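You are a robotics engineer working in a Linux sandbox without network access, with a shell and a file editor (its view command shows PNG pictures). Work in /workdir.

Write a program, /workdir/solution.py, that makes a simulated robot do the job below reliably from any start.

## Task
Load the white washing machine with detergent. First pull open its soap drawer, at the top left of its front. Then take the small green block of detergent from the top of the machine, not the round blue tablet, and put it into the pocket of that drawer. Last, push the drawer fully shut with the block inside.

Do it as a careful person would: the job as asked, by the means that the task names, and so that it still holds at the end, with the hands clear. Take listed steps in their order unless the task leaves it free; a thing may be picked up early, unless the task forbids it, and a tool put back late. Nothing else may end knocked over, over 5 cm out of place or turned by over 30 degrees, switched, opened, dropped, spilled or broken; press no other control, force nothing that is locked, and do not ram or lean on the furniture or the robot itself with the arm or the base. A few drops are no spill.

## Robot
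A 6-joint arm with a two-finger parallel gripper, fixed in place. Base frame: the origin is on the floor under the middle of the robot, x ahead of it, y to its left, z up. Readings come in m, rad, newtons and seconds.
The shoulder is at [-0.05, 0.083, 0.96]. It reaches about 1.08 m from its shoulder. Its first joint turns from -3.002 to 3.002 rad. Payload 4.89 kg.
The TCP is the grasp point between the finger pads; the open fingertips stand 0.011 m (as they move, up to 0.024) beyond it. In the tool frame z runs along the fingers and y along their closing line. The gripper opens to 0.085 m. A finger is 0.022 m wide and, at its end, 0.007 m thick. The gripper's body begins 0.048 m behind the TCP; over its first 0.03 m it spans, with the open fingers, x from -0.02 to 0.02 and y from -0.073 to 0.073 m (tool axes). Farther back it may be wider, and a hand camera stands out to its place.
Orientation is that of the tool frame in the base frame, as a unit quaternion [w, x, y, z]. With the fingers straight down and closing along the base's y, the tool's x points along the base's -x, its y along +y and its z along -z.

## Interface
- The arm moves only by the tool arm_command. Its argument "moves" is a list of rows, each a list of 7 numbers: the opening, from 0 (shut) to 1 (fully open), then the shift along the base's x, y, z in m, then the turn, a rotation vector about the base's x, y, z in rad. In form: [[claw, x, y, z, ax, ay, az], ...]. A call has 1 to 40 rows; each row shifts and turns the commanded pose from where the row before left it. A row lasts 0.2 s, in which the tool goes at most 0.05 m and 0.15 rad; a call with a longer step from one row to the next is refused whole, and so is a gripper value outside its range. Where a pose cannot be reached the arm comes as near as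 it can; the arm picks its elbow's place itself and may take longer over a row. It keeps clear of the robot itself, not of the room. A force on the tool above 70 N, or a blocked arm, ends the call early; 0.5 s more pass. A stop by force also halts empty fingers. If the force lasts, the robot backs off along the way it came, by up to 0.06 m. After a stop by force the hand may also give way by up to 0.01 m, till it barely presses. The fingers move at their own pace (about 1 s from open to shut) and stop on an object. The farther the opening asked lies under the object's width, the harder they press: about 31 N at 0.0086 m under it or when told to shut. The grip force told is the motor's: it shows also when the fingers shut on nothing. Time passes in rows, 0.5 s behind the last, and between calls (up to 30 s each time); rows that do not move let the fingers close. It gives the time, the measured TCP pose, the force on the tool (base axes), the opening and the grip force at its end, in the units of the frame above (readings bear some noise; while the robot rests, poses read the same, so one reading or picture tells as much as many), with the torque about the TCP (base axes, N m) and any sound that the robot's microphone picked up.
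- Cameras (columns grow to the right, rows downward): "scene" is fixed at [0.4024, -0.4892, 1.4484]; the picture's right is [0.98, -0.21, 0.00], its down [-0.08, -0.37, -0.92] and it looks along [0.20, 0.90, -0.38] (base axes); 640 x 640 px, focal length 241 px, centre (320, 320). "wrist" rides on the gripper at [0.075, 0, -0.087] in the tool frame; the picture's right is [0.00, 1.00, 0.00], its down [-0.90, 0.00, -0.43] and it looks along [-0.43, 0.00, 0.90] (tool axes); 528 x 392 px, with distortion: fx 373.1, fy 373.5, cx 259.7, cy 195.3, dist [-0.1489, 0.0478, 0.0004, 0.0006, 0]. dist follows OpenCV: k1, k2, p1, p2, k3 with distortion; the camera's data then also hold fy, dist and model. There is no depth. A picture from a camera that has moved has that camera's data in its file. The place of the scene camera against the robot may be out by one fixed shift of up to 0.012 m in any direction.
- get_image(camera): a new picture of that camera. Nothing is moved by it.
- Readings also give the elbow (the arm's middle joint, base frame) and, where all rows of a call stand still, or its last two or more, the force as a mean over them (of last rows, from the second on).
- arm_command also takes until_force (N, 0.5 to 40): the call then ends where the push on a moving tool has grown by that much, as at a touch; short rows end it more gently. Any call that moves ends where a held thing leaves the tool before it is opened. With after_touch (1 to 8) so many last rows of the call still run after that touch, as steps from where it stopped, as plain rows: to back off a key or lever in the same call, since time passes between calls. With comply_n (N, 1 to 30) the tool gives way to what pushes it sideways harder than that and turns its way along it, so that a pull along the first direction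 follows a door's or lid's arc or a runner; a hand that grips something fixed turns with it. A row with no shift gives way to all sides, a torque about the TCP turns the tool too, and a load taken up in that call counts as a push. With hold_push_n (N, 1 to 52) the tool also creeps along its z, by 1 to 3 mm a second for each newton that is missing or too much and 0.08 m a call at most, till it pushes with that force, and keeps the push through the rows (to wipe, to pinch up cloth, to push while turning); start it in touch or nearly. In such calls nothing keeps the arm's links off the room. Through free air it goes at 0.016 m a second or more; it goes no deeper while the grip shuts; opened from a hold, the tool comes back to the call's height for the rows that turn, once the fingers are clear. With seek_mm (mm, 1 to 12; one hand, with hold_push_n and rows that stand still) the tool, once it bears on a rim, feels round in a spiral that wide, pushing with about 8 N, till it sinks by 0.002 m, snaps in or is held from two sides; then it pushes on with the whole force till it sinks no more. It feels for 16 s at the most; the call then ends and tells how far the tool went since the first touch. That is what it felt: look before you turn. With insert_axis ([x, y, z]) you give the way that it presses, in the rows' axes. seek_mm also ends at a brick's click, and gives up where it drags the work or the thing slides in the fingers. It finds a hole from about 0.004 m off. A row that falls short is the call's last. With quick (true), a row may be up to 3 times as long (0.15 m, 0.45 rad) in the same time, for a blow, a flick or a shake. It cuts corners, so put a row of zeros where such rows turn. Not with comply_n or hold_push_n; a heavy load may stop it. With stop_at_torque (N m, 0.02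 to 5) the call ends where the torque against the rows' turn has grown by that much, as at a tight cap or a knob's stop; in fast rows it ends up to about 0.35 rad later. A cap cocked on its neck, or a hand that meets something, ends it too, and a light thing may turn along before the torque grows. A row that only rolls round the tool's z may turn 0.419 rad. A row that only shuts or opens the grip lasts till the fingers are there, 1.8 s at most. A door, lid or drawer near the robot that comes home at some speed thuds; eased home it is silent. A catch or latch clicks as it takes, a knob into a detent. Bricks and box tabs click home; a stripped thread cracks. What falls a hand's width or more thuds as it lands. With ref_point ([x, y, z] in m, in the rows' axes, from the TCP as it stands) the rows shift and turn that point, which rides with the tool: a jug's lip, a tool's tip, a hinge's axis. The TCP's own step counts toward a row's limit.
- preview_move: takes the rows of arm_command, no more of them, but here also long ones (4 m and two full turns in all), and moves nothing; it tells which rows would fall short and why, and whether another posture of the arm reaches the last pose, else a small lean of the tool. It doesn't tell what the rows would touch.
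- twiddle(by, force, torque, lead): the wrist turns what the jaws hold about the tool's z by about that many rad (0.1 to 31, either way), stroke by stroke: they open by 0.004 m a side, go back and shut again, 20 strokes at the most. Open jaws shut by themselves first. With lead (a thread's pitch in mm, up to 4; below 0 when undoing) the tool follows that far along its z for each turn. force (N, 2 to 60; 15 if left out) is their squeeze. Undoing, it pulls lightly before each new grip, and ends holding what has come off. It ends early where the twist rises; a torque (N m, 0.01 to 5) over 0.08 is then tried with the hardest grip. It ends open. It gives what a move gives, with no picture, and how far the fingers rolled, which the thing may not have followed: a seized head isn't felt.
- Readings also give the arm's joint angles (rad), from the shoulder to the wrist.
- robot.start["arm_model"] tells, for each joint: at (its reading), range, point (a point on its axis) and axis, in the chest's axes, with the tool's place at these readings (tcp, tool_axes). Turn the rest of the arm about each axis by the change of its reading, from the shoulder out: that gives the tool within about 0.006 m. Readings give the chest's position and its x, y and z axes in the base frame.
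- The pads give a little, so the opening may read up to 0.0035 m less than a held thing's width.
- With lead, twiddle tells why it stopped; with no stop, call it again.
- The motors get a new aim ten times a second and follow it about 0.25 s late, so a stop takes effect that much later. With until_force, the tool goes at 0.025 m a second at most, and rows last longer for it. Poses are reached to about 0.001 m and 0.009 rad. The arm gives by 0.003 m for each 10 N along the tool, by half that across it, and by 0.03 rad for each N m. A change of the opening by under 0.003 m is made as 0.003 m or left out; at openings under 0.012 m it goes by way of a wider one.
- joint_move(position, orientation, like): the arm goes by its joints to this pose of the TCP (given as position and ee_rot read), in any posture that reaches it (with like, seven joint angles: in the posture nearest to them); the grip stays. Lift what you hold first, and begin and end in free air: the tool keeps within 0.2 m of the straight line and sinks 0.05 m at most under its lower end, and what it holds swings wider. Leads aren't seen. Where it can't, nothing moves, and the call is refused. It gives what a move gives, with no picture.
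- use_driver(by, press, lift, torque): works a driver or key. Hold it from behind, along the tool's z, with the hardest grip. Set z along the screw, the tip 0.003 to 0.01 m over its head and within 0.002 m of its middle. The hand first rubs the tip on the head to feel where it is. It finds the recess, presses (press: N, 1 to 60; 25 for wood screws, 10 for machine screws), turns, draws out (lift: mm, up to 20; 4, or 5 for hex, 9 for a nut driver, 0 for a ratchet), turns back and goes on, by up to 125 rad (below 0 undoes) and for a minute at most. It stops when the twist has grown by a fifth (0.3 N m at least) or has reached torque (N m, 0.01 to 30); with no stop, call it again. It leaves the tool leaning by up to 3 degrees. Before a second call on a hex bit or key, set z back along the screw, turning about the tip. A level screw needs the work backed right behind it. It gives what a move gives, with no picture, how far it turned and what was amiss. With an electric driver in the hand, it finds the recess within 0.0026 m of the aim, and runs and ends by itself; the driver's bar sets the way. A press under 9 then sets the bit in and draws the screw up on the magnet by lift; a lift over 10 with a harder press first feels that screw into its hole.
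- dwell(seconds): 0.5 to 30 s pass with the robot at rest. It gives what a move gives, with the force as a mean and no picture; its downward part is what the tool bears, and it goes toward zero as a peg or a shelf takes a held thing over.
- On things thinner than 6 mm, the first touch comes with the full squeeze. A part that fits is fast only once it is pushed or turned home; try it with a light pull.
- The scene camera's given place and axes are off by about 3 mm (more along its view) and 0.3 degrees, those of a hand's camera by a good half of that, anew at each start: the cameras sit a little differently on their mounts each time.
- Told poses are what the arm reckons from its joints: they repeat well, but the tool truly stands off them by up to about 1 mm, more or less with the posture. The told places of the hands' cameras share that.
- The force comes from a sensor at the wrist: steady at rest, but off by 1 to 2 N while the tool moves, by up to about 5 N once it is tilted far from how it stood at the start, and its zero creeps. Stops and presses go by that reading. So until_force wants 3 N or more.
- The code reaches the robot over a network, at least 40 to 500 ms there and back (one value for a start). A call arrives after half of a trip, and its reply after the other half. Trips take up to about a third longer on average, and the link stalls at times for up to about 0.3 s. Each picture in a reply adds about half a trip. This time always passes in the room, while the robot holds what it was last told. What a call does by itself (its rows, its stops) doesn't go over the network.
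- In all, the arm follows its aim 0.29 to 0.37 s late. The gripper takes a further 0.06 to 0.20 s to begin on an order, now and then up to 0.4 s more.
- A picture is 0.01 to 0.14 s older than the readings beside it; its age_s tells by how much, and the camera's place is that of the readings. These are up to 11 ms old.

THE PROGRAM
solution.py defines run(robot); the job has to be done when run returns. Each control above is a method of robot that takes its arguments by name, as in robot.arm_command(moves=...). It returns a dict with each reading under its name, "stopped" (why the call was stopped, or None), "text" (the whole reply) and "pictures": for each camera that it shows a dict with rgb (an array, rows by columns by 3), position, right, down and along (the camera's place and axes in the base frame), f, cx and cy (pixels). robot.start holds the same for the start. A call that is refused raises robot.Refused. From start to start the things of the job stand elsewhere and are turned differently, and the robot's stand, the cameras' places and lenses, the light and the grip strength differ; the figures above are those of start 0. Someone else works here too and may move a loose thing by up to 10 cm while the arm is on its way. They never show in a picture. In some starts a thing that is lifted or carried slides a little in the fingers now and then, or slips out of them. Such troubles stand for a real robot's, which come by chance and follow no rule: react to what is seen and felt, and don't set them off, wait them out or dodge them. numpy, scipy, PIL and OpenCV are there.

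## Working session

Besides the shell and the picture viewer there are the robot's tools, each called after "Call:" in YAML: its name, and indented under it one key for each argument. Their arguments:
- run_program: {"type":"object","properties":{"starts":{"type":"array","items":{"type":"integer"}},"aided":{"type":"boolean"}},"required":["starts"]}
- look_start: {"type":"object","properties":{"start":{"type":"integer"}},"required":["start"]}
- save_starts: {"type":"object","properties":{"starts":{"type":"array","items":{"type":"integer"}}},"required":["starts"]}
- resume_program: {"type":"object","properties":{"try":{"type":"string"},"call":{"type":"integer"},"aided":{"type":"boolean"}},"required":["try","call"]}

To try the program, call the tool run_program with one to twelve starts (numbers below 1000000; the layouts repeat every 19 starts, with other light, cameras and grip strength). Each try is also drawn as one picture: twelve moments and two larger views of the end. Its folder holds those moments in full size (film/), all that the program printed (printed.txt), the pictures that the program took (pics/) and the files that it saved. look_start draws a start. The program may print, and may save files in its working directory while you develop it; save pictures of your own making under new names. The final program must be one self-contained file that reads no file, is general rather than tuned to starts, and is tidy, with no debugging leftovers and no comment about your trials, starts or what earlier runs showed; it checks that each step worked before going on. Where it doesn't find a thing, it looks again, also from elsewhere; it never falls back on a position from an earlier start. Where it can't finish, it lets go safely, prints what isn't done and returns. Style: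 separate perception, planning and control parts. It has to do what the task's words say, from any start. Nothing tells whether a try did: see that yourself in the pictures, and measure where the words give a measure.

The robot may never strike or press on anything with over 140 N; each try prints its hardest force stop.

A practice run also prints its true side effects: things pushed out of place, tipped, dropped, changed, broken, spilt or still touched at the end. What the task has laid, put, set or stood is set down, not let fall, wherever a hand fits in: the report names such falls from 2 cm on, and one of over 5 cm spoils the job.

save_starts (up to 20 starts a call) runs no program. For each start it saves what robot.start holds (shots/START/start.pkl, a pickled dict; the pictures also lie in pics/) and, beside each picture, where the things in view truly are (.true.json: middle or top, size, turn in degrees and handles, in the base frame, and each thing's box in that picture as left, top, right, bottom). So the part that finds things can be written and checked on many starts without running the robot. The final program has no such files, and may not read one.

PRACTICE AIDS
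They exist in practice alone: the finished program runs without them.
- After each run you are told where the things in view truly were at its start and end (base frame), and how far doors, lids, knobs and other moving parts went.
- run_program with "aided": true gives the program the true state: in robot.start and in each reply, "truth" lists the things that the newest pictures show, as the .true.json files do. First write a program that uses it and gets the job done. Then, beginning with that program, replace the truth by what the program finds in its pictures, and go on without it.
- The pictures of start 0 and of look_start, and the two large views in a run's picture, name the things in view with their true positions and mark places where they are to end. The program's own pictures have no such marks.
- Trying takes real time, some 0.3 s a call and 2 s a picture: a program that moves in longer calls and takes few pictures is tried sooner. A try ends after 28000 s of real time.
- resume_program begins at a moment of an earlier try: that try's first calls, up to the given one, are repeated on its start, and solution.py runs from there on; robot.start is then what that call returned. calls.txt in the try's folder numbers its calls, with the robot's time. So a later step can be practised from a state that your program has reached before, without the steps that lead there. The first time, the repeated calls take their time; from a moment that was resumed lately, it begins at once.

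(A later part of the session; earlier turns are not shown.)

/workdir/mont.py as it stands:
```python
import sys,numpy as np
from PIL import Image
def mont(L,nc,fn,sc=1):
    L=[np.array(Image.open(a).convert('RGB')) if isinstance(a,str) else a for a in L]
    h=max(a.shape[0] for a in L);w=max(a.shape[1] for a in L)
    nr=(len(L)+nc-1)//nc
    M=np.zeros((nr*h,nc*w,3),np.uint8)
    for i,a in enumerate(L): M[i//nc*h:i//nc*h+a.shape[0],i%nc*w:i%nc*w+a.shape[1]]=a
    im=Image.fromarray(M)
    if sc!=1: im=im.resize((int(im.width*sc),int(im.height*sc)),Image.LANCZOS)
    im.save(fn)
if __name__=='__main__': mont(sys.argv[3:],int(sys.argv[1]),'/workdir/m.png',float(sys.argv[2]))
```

Call:
run_program:
  starts: [5700,5701,5702,5703,5704,5705,5706,5707,5708]

```text
start 5700: the program ran to its end; ended at 113 s after 43 calls; force stops 0; side effects: none; picture: runs/016_start5700/film.png
truly, at the start (base frame, m): washing machine soap drawer middle [0.489, 0.794, 0.77], slid to 0.0 (shut 0.0, open 0.2); laundry tablet middle [0.48, 0.793, 0.857], turned -14.0 degrees
truly, at the end (base frame, m): washing machine soap drawer middle [0.489, 0.794, 0.77], slid to -0.0 (shut 0.0, open 0.2); washing machine program dial middle [0.552, 0.601, 0.776], turned to 0.0 degrees (shut 0.0, open 315.0)
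truly, parts that move: washing machine soap drawer slides from 0 (shut) to 200 (open) mm: 0 at the start, 0 to 200 on the way, -0 at the end; washing machine program dial turns from 0 (shut) to 315 (open) degrees: 0 at the start, 0 to 0 on the way, 0 at the end; washing machine power button slides from 0 (shut) to 2 (open) mm: -0 at the start, -0 to -0 on the way, -0 at the end; washing machine door turns from 0 (shut) to 92 (open) degrees: 0 at the start, 0 to 0 on the way, 0 at the end; salt lid turns from 0 (shut) to 85 (open) degrees: -0 at the start, -0 to -0 on the way, -0 at the end
Done: the block is in the pocket and the drawer is shut.

start 5701: the program ran to its end; ended at 126 s after 51 calls; force stops 0; side effects: none; picture: runs/016_start5701/film.png
truly, at the start (base frame, m): washing machine soap drawer middle [0.454, 0.9, 0.77], slid to 0.0 (shut 0.0, open 0.2); laundry tablet middle [0.481, 0.785, 0.857], turned 8.0 degrees
truly, at the end (base frame, m): washing machine soap drawer middle [0.454, 0.9, 0.77], slid to -0.0 (shut 0.0, open 0.2); washing machine program dial middle [0.517, 0.708, 0.776], turned to 0.0 degrees (shut 0.0, open 315.0)
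truly, parts that move: washing machine soap drawer slides from 0 (shut) to 200 (open) mm: 0 at the start, 0 to 200 on the way, -0 at the end; washing machine program dial turns from 0 (shut) to 315 (open) degrees: 0 at the start, 0 to 0 on the way, 0 at the end; washing machine power button slides from 0 (shut) to 2 (open) mm: -0 at the start, -0 to -0 on the way, -0 at the end; washing machine door turns from 0 (shut) to 92 (open) degrees: 0 at the start, 0 to 0 on the way, 0 at the end; salt lid turns from 0 (shut) to 85 (open) degrees: -0 at the start, -0 to -0 on the way, -0 at the end; washing machine start button slides from 0 (shut) to 2 (open) mm: -0 at the start, -0 to -0 on the way, -0 at the end; tumble dryer water tank slides from 0 (shut) to 200 (open) mm: 0 at the start, 0 to 0 on the way, 0 at the end
The block could not be gripped where it was seen; looking again.
Done: the block is in the pocket and the drawer is shut.

start 5702: the program ran to its end; ended at 105 s after 43 calls; force stops 0; side effects: none; picture: runs/016_start5702/film.png
truly, at the start (base frame, m): washing machine soap drawer middle [0.489, 0.794, 0.77], slid to 0.0 (shut 0.0, open 0.2); laundry tablet middle [0.517, 0.728, 0.857], turned -89.0 degrees
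truly, at the end (base frame, m): washing machine soap drawer middle [0.489, 0.794, 0.77], slid to 0.0 (shut 0.0, open 0.2); washing machine program dial middle [0.552, 0.601, 0.776], turned to 0.0 degrees (shut 0.0, open 315.0)
truly, parts that move: washing machine soap drawer slides from 0 (shut) to 200 (open) mm: 0 at the start, 0 to 200 on the way, 0 at the end; washing machine program dial turns from 0 (shut) to 315 (open) degrees: 0 at the start, 0 to 0 on the way, 0 at the end; washing machine power button slides from 0 (shut) to 2 (open) mm: -0 at the start, -0 to -0 on the way, -0 at the end; washing machine door turns from 0 (shut) to 92 (open) degrees: 0 at the start, 0 to 0 on the way, 0 at the end; salt lid turns from 0 (shut) to 85 (open) degrees: -0 at the start, -0 to -0 on the way, -0 at the end; washing machine start button slides from 0 (shut) to 2 (open) mm: -0 at the start, -0 to -0 on the way, -0 at the end
Done: the block is in the pocket and the drawer is shut.

start 5703: the program ran to its end; ended at 108 s after 43 calls; force stops 0; side effects: none; picture: runs/016_start5703/film.png
truly, at the start (base frame, m): washing machine soap drawer middle [0.418, 0.794, 0.77], slid to 0.0 (shut 0.0, open 0.2); laundry tablet middle [0.349, 0.856, 0.857], turned 127.0 degrees
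truly, at the end (base frame, m): washing machine soap drawer middle [0.418, 0.794, 0.77], slid to -0.0 (shut 0.0, open 0.2); washing machine program dial middle [0.481, 0.601, 0.776], turned to 0.0 degrees (shut 0.0, open 315.0)
truly, parts that move: washing machine soap drawer slides from 0 (shut) to 200 (open) mm: 0 at the start, 0 to 200 on the way, -0 at the end; washing machine program dial turns from 0 (shut) to 315 (open) degrees: 0 at the start, 0 to 0 on the way, 0 at the end; washing machine power button slides from 0 (shut) to 2 (open) mm: -0 at the start, -0 to -0 on the way, -0 at the end; washing machine door turns from 0 (shut) to 92 (open) degrees: 0 at the start, 0 to 0 on the way, 0 at the end; salt lid turns from 0 (shut) to 85 (open) degrees: -0 at the start, -0 to -0 on the way, -0 at the end
Done: the block is in the pocket and the drawer is shut.

start 5704: the program ran to its end; ended at 117 s after 44 calls; force stops 0; side effects: none; picture: runs/016_start5704/film.png
truly, at the start (base frame, m): washing machine soap drawer middle [0.489, 0.794, 0.77], slid to 0.0 (shut 0.0, open 0.2); laundry tablet middle [0.652, 0.639, 0.857], turned 14.0 degrees
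truly, at the end (base frame, m): washing machine soap drawer middle [0.489, 0.794, 0.77], slid to 0.0 (shut 0.0, open 0.2); washing machine program dial middle [0.552, 0.601, 0.776], turned to 0.0 degrees (shut 0.0, open 315.0)
truly, parts that move: washing machine soap drawer slides from 0 (shut) to 200 (open) mm: 0 at the start, 0 to 200 on the way, 0 at the end; washing machine program dial turns from 0 (shut) to 315 (open) degrees: 0 at the start, 0 to 0 on the way, 0 at the end; washing machine power button slides from 0 (shut) to 2 (open) mm: -0 at the start, -0 to -0 on the way, -0 at the end; washing machine door turns from 0 (shut) to 92 (open) degrees: 0 at the start, 0 to 0 on the way, 0 at the end; washing machine start button slides from 0 (shut) to 2 (open) mm: -0 at the start, -0 to -0 on the way, -0 at the end; tumble dryer water tank slides from 0 (shut) to 200 (open) mm: 0 at the start, 0 to 0 on the way, 0 at the end; washing machine water valve turns from 0 (shut) to 90 (open) degrees: 90 at the start, 90 to 90 on the way, 90 at the end
Done: the block is in the pocket and the drawer is shut.

start 5705: the program ran to its end; ended at 119 s after 44 calls; force stops 0; side effects: none; picture: runs/016_start5705/film.png
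truly, at the start (base frame, m): washing machine soap drawer middle [0.454, 0.829, 0.77], slid to 0.0 (shut 0.0, open 0.2); laundry tablet middle [0.663, 0.644, 0.857], turned 140.0 degrees
truly, at the end (base frame, m): washing machine soap drawer middle [0.454, 0.829, 0.77], slid to 0.0 (shut 0.0, open 0.2); washing machine program dial middle [0.517, 0.637, 0.776], turned to 0.0 degrees (shut 0.0, open 315.0)
truly, parts that move: washing machine soap drawer slides from 0 (shut) to 200 (open) mm: 0 at the start, 0 to 200 on the way, 0 at the end; washing machine program dial turns from 0 (shut) to 315 (open) degrees: 0 at the start, 0 to 0 on the way, 0 at the end; washing machine power button slides from 0 (shut) to 2 (open) mm: -0 at the start, -0 to -0 on the way, -0 at the end; water softener regen button slides from 0 (shut) to 4 (open) mm: -0 at the start, -0 to -0 on the way, -0 at the end; washing machine door turns from 0 (shut) to 92 (open) degrees: 0 at the start, 0 to 0 on the way, 0 at the end; washing machine start button slides from 0 (shut) to 2 (open) mm: -0 at the start, -0 to -0 on the way, -0 at the end; tumble dryer water tank slides from 0 (shut) to 200 (open) mm: 0 at the start, 0 to 0 on the way, 0 at the end; washing machine water valve turns from 0 (shut) to 90 (open) degrees: 90 at the start, 90 to 90 on the way, 90 at the end
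Done: the block is in the pocket and the drawer is shut.

start 5706: the program ran to its end; ended at 104 s after 44 calls; force stops 0; side effects: none; picture: runs/016_start5706/film.png
truly, at the start (base frame, m): washing machine soap drawer middle [0.489, 0.794, 0.77], slid to 0.0 (shut 0.0, open 0.2); laundry tablet middle [0.616, 0.704, 0.857], turned -85.0 degrees
truly, at the end (base frame, m): washing machine soap drawer middle [0.489, 0.794, 0.77], slid to 0.0 (shut 0.0, open 0.2); washing machine program dial middle [0.552, 0.601, 0.776], turned to 0.0 degrees (shut 0.0, open 315.0)
truly, parts that move: washing machine soap drawer slides from 0 (shut) to 200 (open) mm: 0 at the start, 0 to 200 on the way, 0 at the end; washing machine program dial turns from 0 (shut) to 315 (open) degrees: 0 at the start, 0 to 0 on the way, 0 at the end; washing machine power button slides from 0 (shut) to 2 (open) mm: -0 at the start, -0 to -0 on the way, -0 at the end; washing machine door turns from 0 (shut) to 92 (open) degrees: 0 at the start, 0 to 0 on the way, 0 at the end; salt lid turns from 0 (shut) to 85 (open) degrees: -0 at the start, -0 to -0 on the way, -0 at the end; washing machine start button slides from 0 (shut) to 2 (open) mm: -0 at the start, -0 to -0 on the way, -0 at the end
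Done: the block is in the pocket and the drawer is shut.

start 5707: the program ran to its end; ended at 115 s after 43 calls; force stops 0; side effects: none; picture: runs/016_start5707/film.png
truly, at the start (base frame, m): washing machine soap drawer middle [0.418, 0.865, 0.77], slid to 0.0 (shut 0.0, open 0.2); laundry tablet middle [0.554, 0.72, 0.857], turned -121.0 degrees
truly, at the end (base frame, m): washing machine soap drawer middle [0.418, 0.865, 0.77], slid to 0.0 (shut 0.0, open 0.2); washing machine program dial middle [0.481, 0.672, 0.776], turned to 0.0 degrees (shut 0.0, open 315.0)
truly, parts that move: washing machine soap drawer slides from 0 (shut) to 200 (open) mm: 0 at the start, 0 to 200 on the way, 0 at the end; washing machine program dial turns from 0 (shut) to 315 (open) degrees: 0 at the start, 0 to 0 on the way, 0 at the end; washing machine power button slides from 0 (shut) to 2 (open) mm: -0 at the start, -0 to -0 on the way, -0 at the end; water softener regen button slides from 0 (shut) to 4 (open) mm: -0 at the start, -0 to -0 on the way, -0 at the end; washing machine door turns from 0 (shut) to 92 (open) degrees: 0 at the start, 0 to 0 on the way, 0 at the end; salt lid turns from 0 (shut) to 85 (open) degrees: -0 at the start, -0 to -0 on the way, -0 at the end; washing machine start button slides from 0 (shut) to 2 (open) mm: -0 at the start, -0 to -0 on the way, -0 at the end; tumble dryer water tank slides from 0 (shut) to 200 (open) mm: 0 at the start, 0 to 0 on the way, 0 at the end
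Done: the block is in the pocket and the drawer is shut.

start 5708: the program ran to its end; ended at 108 s after 43 calls; force stops 0; side effects: none; picture: runs/016_start5708/film.png
truly, at the start (base frame, m): washing machine soap drawer middle [0.383, 0.829, 0.77], slid to 0.0 (shut 0.0, open 0.2); laundry tablet middle [0.357, 0.8, 0.857], turned -71.0 degrees; washing machine program dial middle [0.446, 0.637, 0.776], turned to 0.0 degrees (shut 0.0, open 315.0); washing machine power button middle [0.561, 0.533, 0.76], slid to -0.0 (shut 0.0, open 0.002); used blue cloth middle [0.678, 0.578, 0.865], its own corners [[0.71, 0.683, 0.851], [0.739, 0.612, 0.851], [0.716, 0.476, 0.851], [0.678, 0.621, 0.852]], 33% lying open; used yellow cloth middle [0.619, 0.809, 0.859], its own corners [[0.597, 0.862, 0.851], [0.639, 0.862, 0.857], [0.666, 0.898, 0.852], [0.532, 0.87, 0.853]], 43% lying open; washing machine start button middle [0.635, 0.459, 0.76], slid to -0.0 (shut 0.0, open 0.002); used red cloth middle [0.462, 0.923, 0.862], its own corners [[0.423, 0.858, 0.851], [0.484, 0.84, 0.856], [0.54, 0.879, 0.851], [0.388, 0.897, 0.851]], 38% lying open
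truly, at the end (base frame, m): washing machine soap drawer middle [0.383, 0.829, 0.77], slid to 0.0 (shut 0.0, open 0.2); washing machine program dial middle [0.446, 0.637, 0.776], turned to 0.0 degrees (shut 0.0, open 315.0)
truly, parts that move: washing machine soap drawer slides from 0 (shut) to 200 (open) mm: 0 at the start, 0 to 200 on the way, 0 at the end; washing machine program dial turns from 0 (shut) to 315 (open) degrees: 0 at the start, 0 to 0 on the way, 0 at the end; washing machine power button slides from 0 (shut) to 2 (open) mm: -0 at the start, -0 to -0 on the way, -0 at the end; washing machine start button slides from 0 (shut) to 2 (open) mm: -0 at the start, -0 to -0 on the way, -0 at the end; washing machine door turns from 0 (shut) to 92 (open) degrees: 0 at the start, 0 to 0 on the way, 0 at the end; salt lid turns from 0 (shut) to 85 (open) degrees: -0 at the start, -0 to -0 on the way, -0 at the end
Done: the block is in the pocket and the drawer is shut.
```

Call:
run_program:
  starts: [5709,5710,5711,5712,5713,5714,5715,5716,5717,5718]

```text
start 5709: the program ran to its end; ended at 132 s after 62 calls; force stops 0; side effects: none; picture: runs/017_start5709/film.png
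truly, at the start (base frame, m): washing machine soap drawer middle [0.418, 0.865, 0.77], slid to 0.0 (shut 0.0, open 0.2); laundry tablet middle [0.604, 0.714, 0.857], turned -139.0 degrees; washing machine program dial middle [0.481, 0.672, 0.776], turned to 0.0 degrees (shut 0.0, open 315.0)
truly, at the end (base frame, m): washing machine soap drawer middle [0.418, 0.865, 0.77], slid to 0.0 (shut 0.0, open 0.2); washing machine program dial middle [0.481, 0.672, 0.776], turned to 0.0 degrees (shut 0.0, open 315.0)
truly, parts that move: washing machine soap drawer slides from 0 (shut) to 200 (open) mm: 0 at the start, 0 to 200 on the way, 0 at the end; washing machine program dial turns from 0 (shut) to 315 (open) degrees: 0 at the start, 0 to 0 on the way, 0 at the end; washing machine power button slides from 0 (shut) to 2 (open) mm: -0 at the start, -0 to -0 on the way, -0 at the end; washing machine door turns from 0 (shut) to 92 (open) degrees: 0 at the start, 0 to 0 on the way, 0 at the end; salt lid turns from 0 (shut) to 85 (open) degrees: -0 at the start, -0 to -0 on the way, -0 at the end; washing machine start button slides from 0 (shut) to 2 (open) mm: -0 at the start, -0 to -0 on the way, -0 at the end; tumble dryer water tank slides from 0 (shut) to 200 (open) mm: 0 at the start, 0 to 0 on the way, 0 at the end; washing machine water valve turns from 0 (shut) to 90 (open) degrees: 90 at the start, 90 to 90 on the way, 90 at the end
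The block slipped out of the fingers; looking for it.
Done: the block is in the pocket and the drawer is shut.

start 5710: the program ran to its end; ended at 107 s after 43 calls; force stops 0; side effects: none; picture: runs/017_start5710/film.png
truly, at the start (base frame, m): washing machine soap drawer middle [0.453, 0.829, 0.77], slid to 0.0 (shut 0.0, open 0.2); laundry tablet middle [0.575, 0.655, 0.857], turned -129.0 degrees; washing machine start button middle [0.706, 0.459, 0.76], slid to -0.0 (shut 0.0, open 0.002); washing machine power button middle [0.632, 0.533, 0.76], slid to -0.0 (shut 0.0, open 0.002); used blue cloth middle [0.748, 0.579, 0.865], its own corners [[0.78, 0.683, 0.851], [0.809, 0.613, 0.851], [0.786, 0.476, 0.851], [0.749, 0.621, 0.852]], 33% lying open; washing machine program dial middle [0.516, 0.637, 0.776], turned to 0.0 degrees (shut 0.0, open 315.0); tumble dryer water tank middle [0.869, 0.373, 0.768], slid to 0.0 (shut 0.0, open 0.2)
truly, at the end (base frame, m): washing machine soap drawer middle [0.453, 0.829, 0.77], slid to 0.0 (shut 0.0, open 0.2); washing machine program dial middle [0.516, 0.637, 0.776], turned to 0.0 degrees (shut 0.0, open 315.0)
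truly, parts that move: washing machine soap drawer slides from 0 (shut) to 200 (open) mm: 0 at the start, 0 to 200 on the way, 0 at the end; washing machine start button slides from 0 (shut) to 2 (open) mm: -0 at the start, -0 to -0 on the way, -0 at the end; washing machine power button slides from 0 (shut) to 2 (open) mm: -0 at the start, -0 to -0 on the way, -0 at the end; washing machine program dial turns from 0 (shut) to 315 (open) degrees: 0 at the start, 0 to 0 on the way, 0 at the end; tumble dryer water tank slides from 0 (shut) to 200 (open) mm: 0 at the start, 0 to 0 on the way, 0 at the end; water softener regen button slides from 0 (shut) to 4 (open) mm: -0 at the start, -0 to -0 on the way, -0 at the end; washing machine door turns from 0 (shut) to 92 (open) degrees: 0 at the start, 0 to 0 on the way, 0 at the end; salt lid turns from 0 (shut) to 85 (open) degrees: -0 at the start, -0 to -0 on the way, -0 at the end
Done: the block is in the pocket and the drawer is shut.

start 5711: the program ran to its end; ended at 107 s after 44 calls; force stops 0; side effects: none; picture: runs/017_start5711/film.png
truly, at the start (base frame, m): washing machine soap drawer middle [0.454, 0.829, 0.77], slid to 0.0 (shut 0.0, open 0.2); laundry tablet middle [0.543, 0.769, 0.857], turned -161.0 degrees; washing machine program dial middle [0.517, 0.637, 0.776], turned to 0.0 degrees (shut 0.0, open 315.0); washing machine power button middle [0.632, 0.533, 0.76], slid to -0.0 (shut 0.0, open 0.002)
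truly, at the end (base frame, m): washing machine soap drawer middle [0.454, 0.829, 0.77], slid to -0.0 (shut 0.0, open 0.2); washing machine program dial middle [0.517, 0.637, 0.776], turned to 0.0 degrees (shut 0.0, open 315.0)
truly, parts that move: washing machine soap drawer slides from 0 (shut) to 200 (open) mm: 0 at the start, 0 to 200 on the way, -0 at the end; washing machine program dial turns from 0 (shut) to 315 (open) degrees: 0 at the start, 0 to 0 on the way, 0 at the end; washing machine power button slides from 0 (shut) to 2 (open) mm: -0 at the start, -0 to -0 on the way, -0 at the end; washing machine door turns from 0 (shut) to 92 (open) degrees: 0 at the start, 0 to 0 on the way, 0 at the end; salt lid turns from 0 (shut) to 85 (open) degrees: -0 at the start, -0 to -0 on the way, -0 at the end; washing machine start button slides from 0 (shut) to 2 (open) mm: -0 at the start, -0 to -0 on the way, -0 at the end
Done: the block is in the pocket and the drawer is shut.

start 5712: the program ran to its end; ended at 113 s after 43 calls; force stops 0; side effects: none; picture: runs/017_start5712/film.png
truly, at the start (base frame, m): washing machine soap drawer middle [0.489, 0.865, 0.77], slid to 0.0 (shut 0.0, open 0.2); laundry tablet middle [0.567, 0.694, 0.857], turned 137.0 degrees
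truly, at the end (base frame, m): washing machine soap drawer middle [0.489, 0.865, 0.77], slid to 0.0 (shut 0.0, open 0.2); washing machine program dial middle [0.552, 0.672, 0.776], turned to 0.0 degrees (shut 0.0, open 315.0)
truly, parts that move: washing machine soap drawer slides from 0 (shut) to 200 (open) mm: 0 at the start, 0 to 200 on the way, 0 at the end; washing machine program dial turns from 0 (shut) to 315 (open) degrees: 0 at the start, 0 to 0 on the way, 0 at the end; washing machine power button slides from 0 (shut) to 2 (open) mm: -0 at the start, -0 to -0 on the way, -0 at the end; washing machine door turns from 0 (shut) to 92 (open) degrees: 0 at the start, 0 to 0 on the way, 0 at the end; salt lid turns from 0 (shut) to 85 (open) degrees: -0 at the start, -0 to -0 on the way, -0 at the end; washing machine start button slides from 0 (shut) to 2 (open) mm: -0 at the start, -0 to -0 on the way, -0 at the end
Done: the block is in the pocket and the drawer is shut.

start 5713: the program ran to its end; ended at 103 s after 43 calls; force stops 0; side effects: none; picture: runs/017_start5713/film.png
truly, at the start (base frame, m): washing machine soap drawer middle [0.489, 0.865, 0.77], slid to 0.0 (shut 0.0, open 0.2); laundry tablet middle [0.572, 0.812, 0.857], turned 45.0 degrees
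truly, at the end (base frame, m): washing machine soap drawer middle [0.489, 0.865, 0.77], slid to 0.0 (shut 0.0, open 0.2); washing machine program dial middle [0.552, 0.672, 0.776], turned to 0.0 degrees (shut 0.0, open 315.0)
truly, parts that move: washing machine soap drawer slides from 0 (shut) to 200 (open) mm: 0 at the start, 0 to 200 on the way, 0 at the end; washing machine program dial turns from 0 (shut) to 315 (open) degrees: 0 at the start, 0 to 0 on the way, 0 at the end; washing machine power button slides from 0 (shut) to 2 (open) mm: -0 at the start, -0 to -0 on the way, -0 at the end; washing machine door turns from 0 (shut) to 92 (open) degrees: 0 at the start, 0 to 0 on the way, 0 at the end; washing machine start button slides from 0 (shut) to 2 (open) mm: -0 at the start, -0 to -0 on the way, -0 at the end
Done: the block is in the pocket and the drawer is shut.

start 5714: the program ran to its end; ended at 104 s after 43 calls; force stops 0; side effects: none; picture: runs/017_start5714/film.png
truly, at the start (base frame, m): washing machine soap drawer middle [0.454, 0.758, 0.77], slid to 0.0 (shut 0.0, open 0.2); laundry tablet middle [0.645, 0.557, 0.857], turned 68.0 degrees
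truly, at the end (base frame, m): washing machine soap drawer middle [0.454, 0.758, 0.77], slid to 0.0 (shut 0.0, open 0.2); washing machine program dial middle [0.517, 0.566, 0.776], turned to 0.0 degrees (shut 0.0, open 315.0)
truly, parts that move: washing machine soap drawer slides from 0 (shut) to 200 (open) mm: 0 at the start, 0 to 200 on the way, 0 at the end; washing machine program dial turns from 0 (shut) to 315 (open) degrees: 0 at the start, 0 to 0 on the way, 0 at the end; washing machine power button slides from 0 (shut) to 2 (open) mm: -0 at the start, -0 to -0 on the way, -0 at the end; washing machine door turns from 0 (shut) to 92 (open) degrees: 0 at the start, 0 to 0 on the way, 0 at the end; salt lid turns from 0 (shut) to 85 (open) degrees: -0 at the start, -0 to -0 on the way, -0 at the end; washing machine start button slides from 0 (shut) to 2 (open) mm: -0 at the start, -0 to -0 on the way, -0 at the end; tumble dryer water tank slides from 0 (shut) to 200 (open) mm: 0 at the start, 0 to 0 on the way, 0 at the end
Done: the block is in the pocket and the drawer is shut.

start 5715: the program ran to its end; ended at 110 s after 43 calls; force stops 0; side effects: none; picture: runs/017_start5715/film.png
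truly, at the start (base frame, m): washing machine soap drawer middle [0.454, 0.829, 0.77], slid to 0.0 (shut 0.0, open 0.2); laundry tablet middle [0.528, 0.735, 0.857], turned -61.0 degrees
truly, at the end (base frame, m): washing machine soap drawer middle [0.454, 0.829, 0.77], slid to 0.0 (shut 0.0, open 0.2); washing machine program dial middle [0.517, 0.637, 0.776], turned to 0.0 degrees (shut 0.0, open 315.0)
truly, parts that move: washing machine soap drawer slides from 0 (shut) to 200 (open) mm: 0 at the start, 0 to 200 on the way, 0 at the end; washing machine program dial turns from 0 (shut) to 315 (open) degrees: 0 at the start, 0 to 0 on the way, 0 at the end; washing machine power button slides from 0 (shut) to 2 (open) mm: -0 at the start, -0 to -0 on the way, -0 at the end; washing machine door turns from 0 (shut) to 92 (open) degrees: 0 at the start, 0 to 0 on the way, 0 at the end; salt lid turns from 0 (shut) to 85 (open) degrees: -0 at the start, -0 to -0 on the way, -0 at the end; washing machine start button slides from 0 (shut) to 2 (open) mm: -0 at the start, -0 to -0 on the way, -0 at the end
Done: the block is in the pocket and the drawer is shut.

start 5716: the program ran to its end; ended at 109 s after 47 calls; force stops 0; side effects: none; picture: runs/017_start5716/film.png
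truly, at the start (base frame, m): washing machine soap drawer middle [0.524, 0.829, 0.77], slid to 0.0 (shut 0.0, open 0.2); laundry tablet middle [0.658, 0.683, 0.857], turned 90.0 degrees
truly, at the end (base frame, m): washing machine soap drawer middle [0.524, 0.829, 0.77], slid to 0.0 (shut 0.0, open 0.2); washing machine program dial middle [0.587, 0.637, 0.776], turned to 0.0 degrees (shut 0.0, open 315.0)
truly, parts that move: washing machine soap drawer slides from 0 (shut) to 200 (open) mm: 0 at the start, 0 to 200 on the way, 0 at the end; washing machine program dial turns from 0 (shut) to 315 (open) degrees: 0 at the start, 0 to 0 on the way, 0 at the end; washing machine power button slides from 0 (shut) to 2 (open) mm: -0 at the start, -0 to -0 on the way, -0 at the end; washing machine door turns from 0 (shut) to 92 (open) degrees: 0 at the start, 0 to 0 on the way, 0 at the end; salt lid turns from 0 (shut) to 85 (open) degrees: -0 at the start, -0 to -0 on the way, -0 at the end; washing machine start button slides from 0 (shut) to 2 (open) mm: -0 at the start, -0 to -0 on the way, -0 at the end; tumble dryer water tank slides from 0 (shut) to 200 (open) mm: 0 at the start, 0 to 0 on the way, 0 at the end
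Done: the block is in the pocket and the drawer is shut.

start 5717: the program ran to its end; ended at 112 s after 43 calls; force stops 0; side effects: none; picture: runs/017_start5717/film.png
truly, at the start (base frame, m): washing machine soap drawer middle [0.489, 0.794, 0.77], slid to 0.0 (shut 0.0, open 0.2); laundry tablet middle [0.646, 0.619, 0.857], turned 151.0 degrees
truly, at the end (base frame, m): washing machine soap drawer middle [0.489, 0.794, 0.77], slid to 0.0 (shut 0.0, open 0.2); washing machine program dial middle [0.552, 0.601, 0.776], turned to 0.0 degrees (shut 0.0, open 315.0)
truly, parts that move: washing machine soap drawer slides from 0 (shut) to 200 (open) mm: 0 at the start, 0 to 200 on the way, 0 at the end; washing machine program dial turns from 0 (shut) to 315 (open) degrees: 0 at the start, 0 to 0 on the way, 0 at the end; washing machine power button slides from 0 (shut) to 2 (open) mm: -0 at the start, -0 to -0 on the way, -0 at the end; washing machine door turns from 0 (shut) to 92 (open) degrees: 0 at the start, 0 to 0 on the way, 0 at the end; salt lid turns from 0 (shut) to 85 (open) degrees: -0 at the start, -0 to -0 on the way, -0 at the end; washing machine start button slides from 0 (shut) to 2 (open) mm: -0 at the start, -0 to -0 on the way, -0 at the end; tumble dryer water tank slides from 0 (shut) to 200 (open) mm: 0 at the start, 0 to 0 on the way, 0 at the end
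Done: the block is in the pocket and the drawer is shut.

start 5718: the program ran to its end; ended at 114 s after 44 calls; force stops 0; side effects: none; picture: runs/017_start5718/film.png
truly, at the start (base frame, m): washing machine soap drawer middle [0.829, -0.1, 0.77], slid to 0.0 (shut 0.0, open 0.2); laundry tablet middle [0.667, -0.477, 0.857], turned 171.0 degrees; used blue cloth middle [0.578, -0.395, 0.865], its own corners [[0.683, -0.427, 0.851], [0.612, -0.456, 0.851], [0.476, -0.433, 0.851], [0.621, -0.395, 0.852]], 33% lying open; washing machine start button middle [0.459, -0.353, 0.76], slid to -0.0 (shut 0.0, open 0.002); washing machine power button middle [0.533, -0.278, 0.76], slid to -0.0 (shut 0.0, open 0.002); tumble dryer water tank middle [0.372, -0.516, 0.768], slid to 0.0 (shut 0.0, open 0.2); washing machine program dial middle [0.637, -0.163, 0.776], turned to 0.0 degrees (shut 0.0, open 315.0); used yellow cloth middle [0.809, -0.336, 0.859], its own corners [[0.862, -0.314, 0.851], [0.862, -0.356, 0.857], [0.898, -0.383, 0.852], [0.87, -0.249, 0.853]], 43% lying open; soak tablet middle [0.793, -0.578, 0.859], turned -135.0 degrees; dry tea towel middle [0.353, -0.764, 0.851], its own corners [[0.386, -0.487, 0.851], [0.088, -0.787, 0.851], [0.319, -1.031, 0.851], [0.618, -0.73, 0.852]], 100% lying open
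truly, at the end (base frame, m): washing machine soap drawer middle [0.829, -0.1, 0.77], slid to 0.0 (shut 0.0, open 0.2); washing machine program dial middle [0.637, -0.163, 0.776], turned to 0.0 degrees (shut 0.0, open 315.0)
truly, parts that move: washing machine soap drawer slides from 0 (shut) to 200 (open) mm: 0 at the start, 0 to 200 on the way, 0 at the end; washing machine start button slides from 0 (shut) to 2 (open) mm: -0 at the start, -0 to -0 on the way, -0 at the end; washing machine power button slides from 0 (shut) to 2 (open) mm: -0 at the start, -0 to -0 on the way, -0 at the end; tumble dryer water tank slides from 0 (shut) to 200 (open) mm: 0 at the start, 0 to 0 on the way, 0 at the end; washing machine program dial turns from 0 (shut) to 315 (open) degrees: 0 at the start, 0 to 0 on the way, 0 at the end; water softener regen button slides from 0 (shut) to 4 (open) mm: -0 at the start, -0 to -0 on the way, -0 at the end; washing machine door turns from 0 (shut) to 92 (open) degrees: 0 at the start, 0 to 0 on the way, 0 at the end; salt lid turns from 0 (shut) to 85 (open) degrees: -0 at the start, -0 to -0 on the way, -0 at the end
Done: the block is in the pocket and the drawer is shut.
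```

```bash
cd /workdir && md5sum solution.py runs/017_start5718/solution.py runs/016_start5700/solution.py; python3 - <<'E'
import glob,numpy as np,cv2
from PIL import Image
from mont import mont
ims=[]
for d in sorted(glob.glob('runs/01[67]_*')):
    F=sorted(glob.glob(d+'/pics/*wrist.png'))
    a=np.array(Image.open(F[-2]).convert('RGB'))[::-1,::-1][70:392,130:410].copy()
    cv2.putText(a,d.split('start')[1],(5,30),0,1,(255,0,0),2)
    ims.append(a)
mont(ims,7,'m_pocket.png',0.45)
A=sorted(glob.glob('runs/016_start5701/pics/*wrist.png'))[4:9]
B=sorted(glob.glob('runs/017_start5709/pics/*wrist.png'))[4:9]
mont(A+B,5,'m.png',0.36)
E
```

```text
6c134dcb6867946b4195d56ab6b96772  solution.py
6c134dcb6867946b4195d56ab6b96772  runs/017_start5718/solution.py
6c134dcb6867946b4195d56ab6b96772  runs/016_start5700/solution.py
```

View /workdir/m_pocket.png

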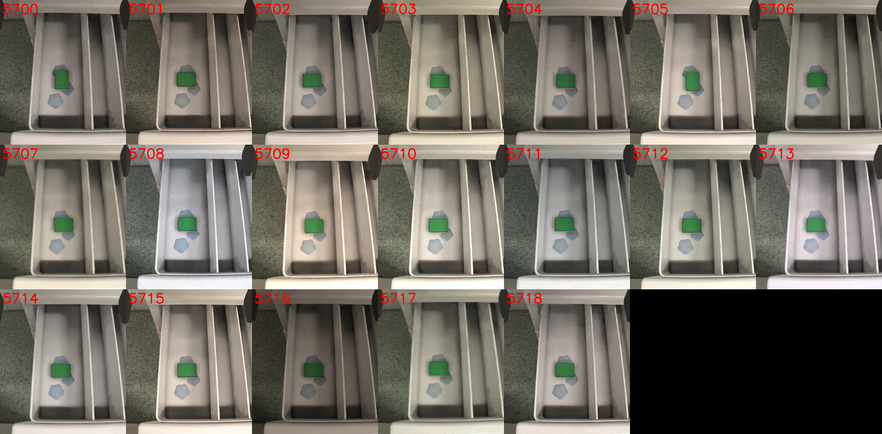

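View /workdir/m.png

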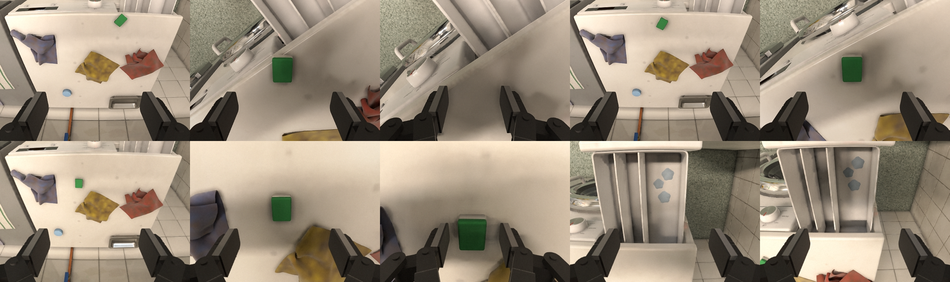

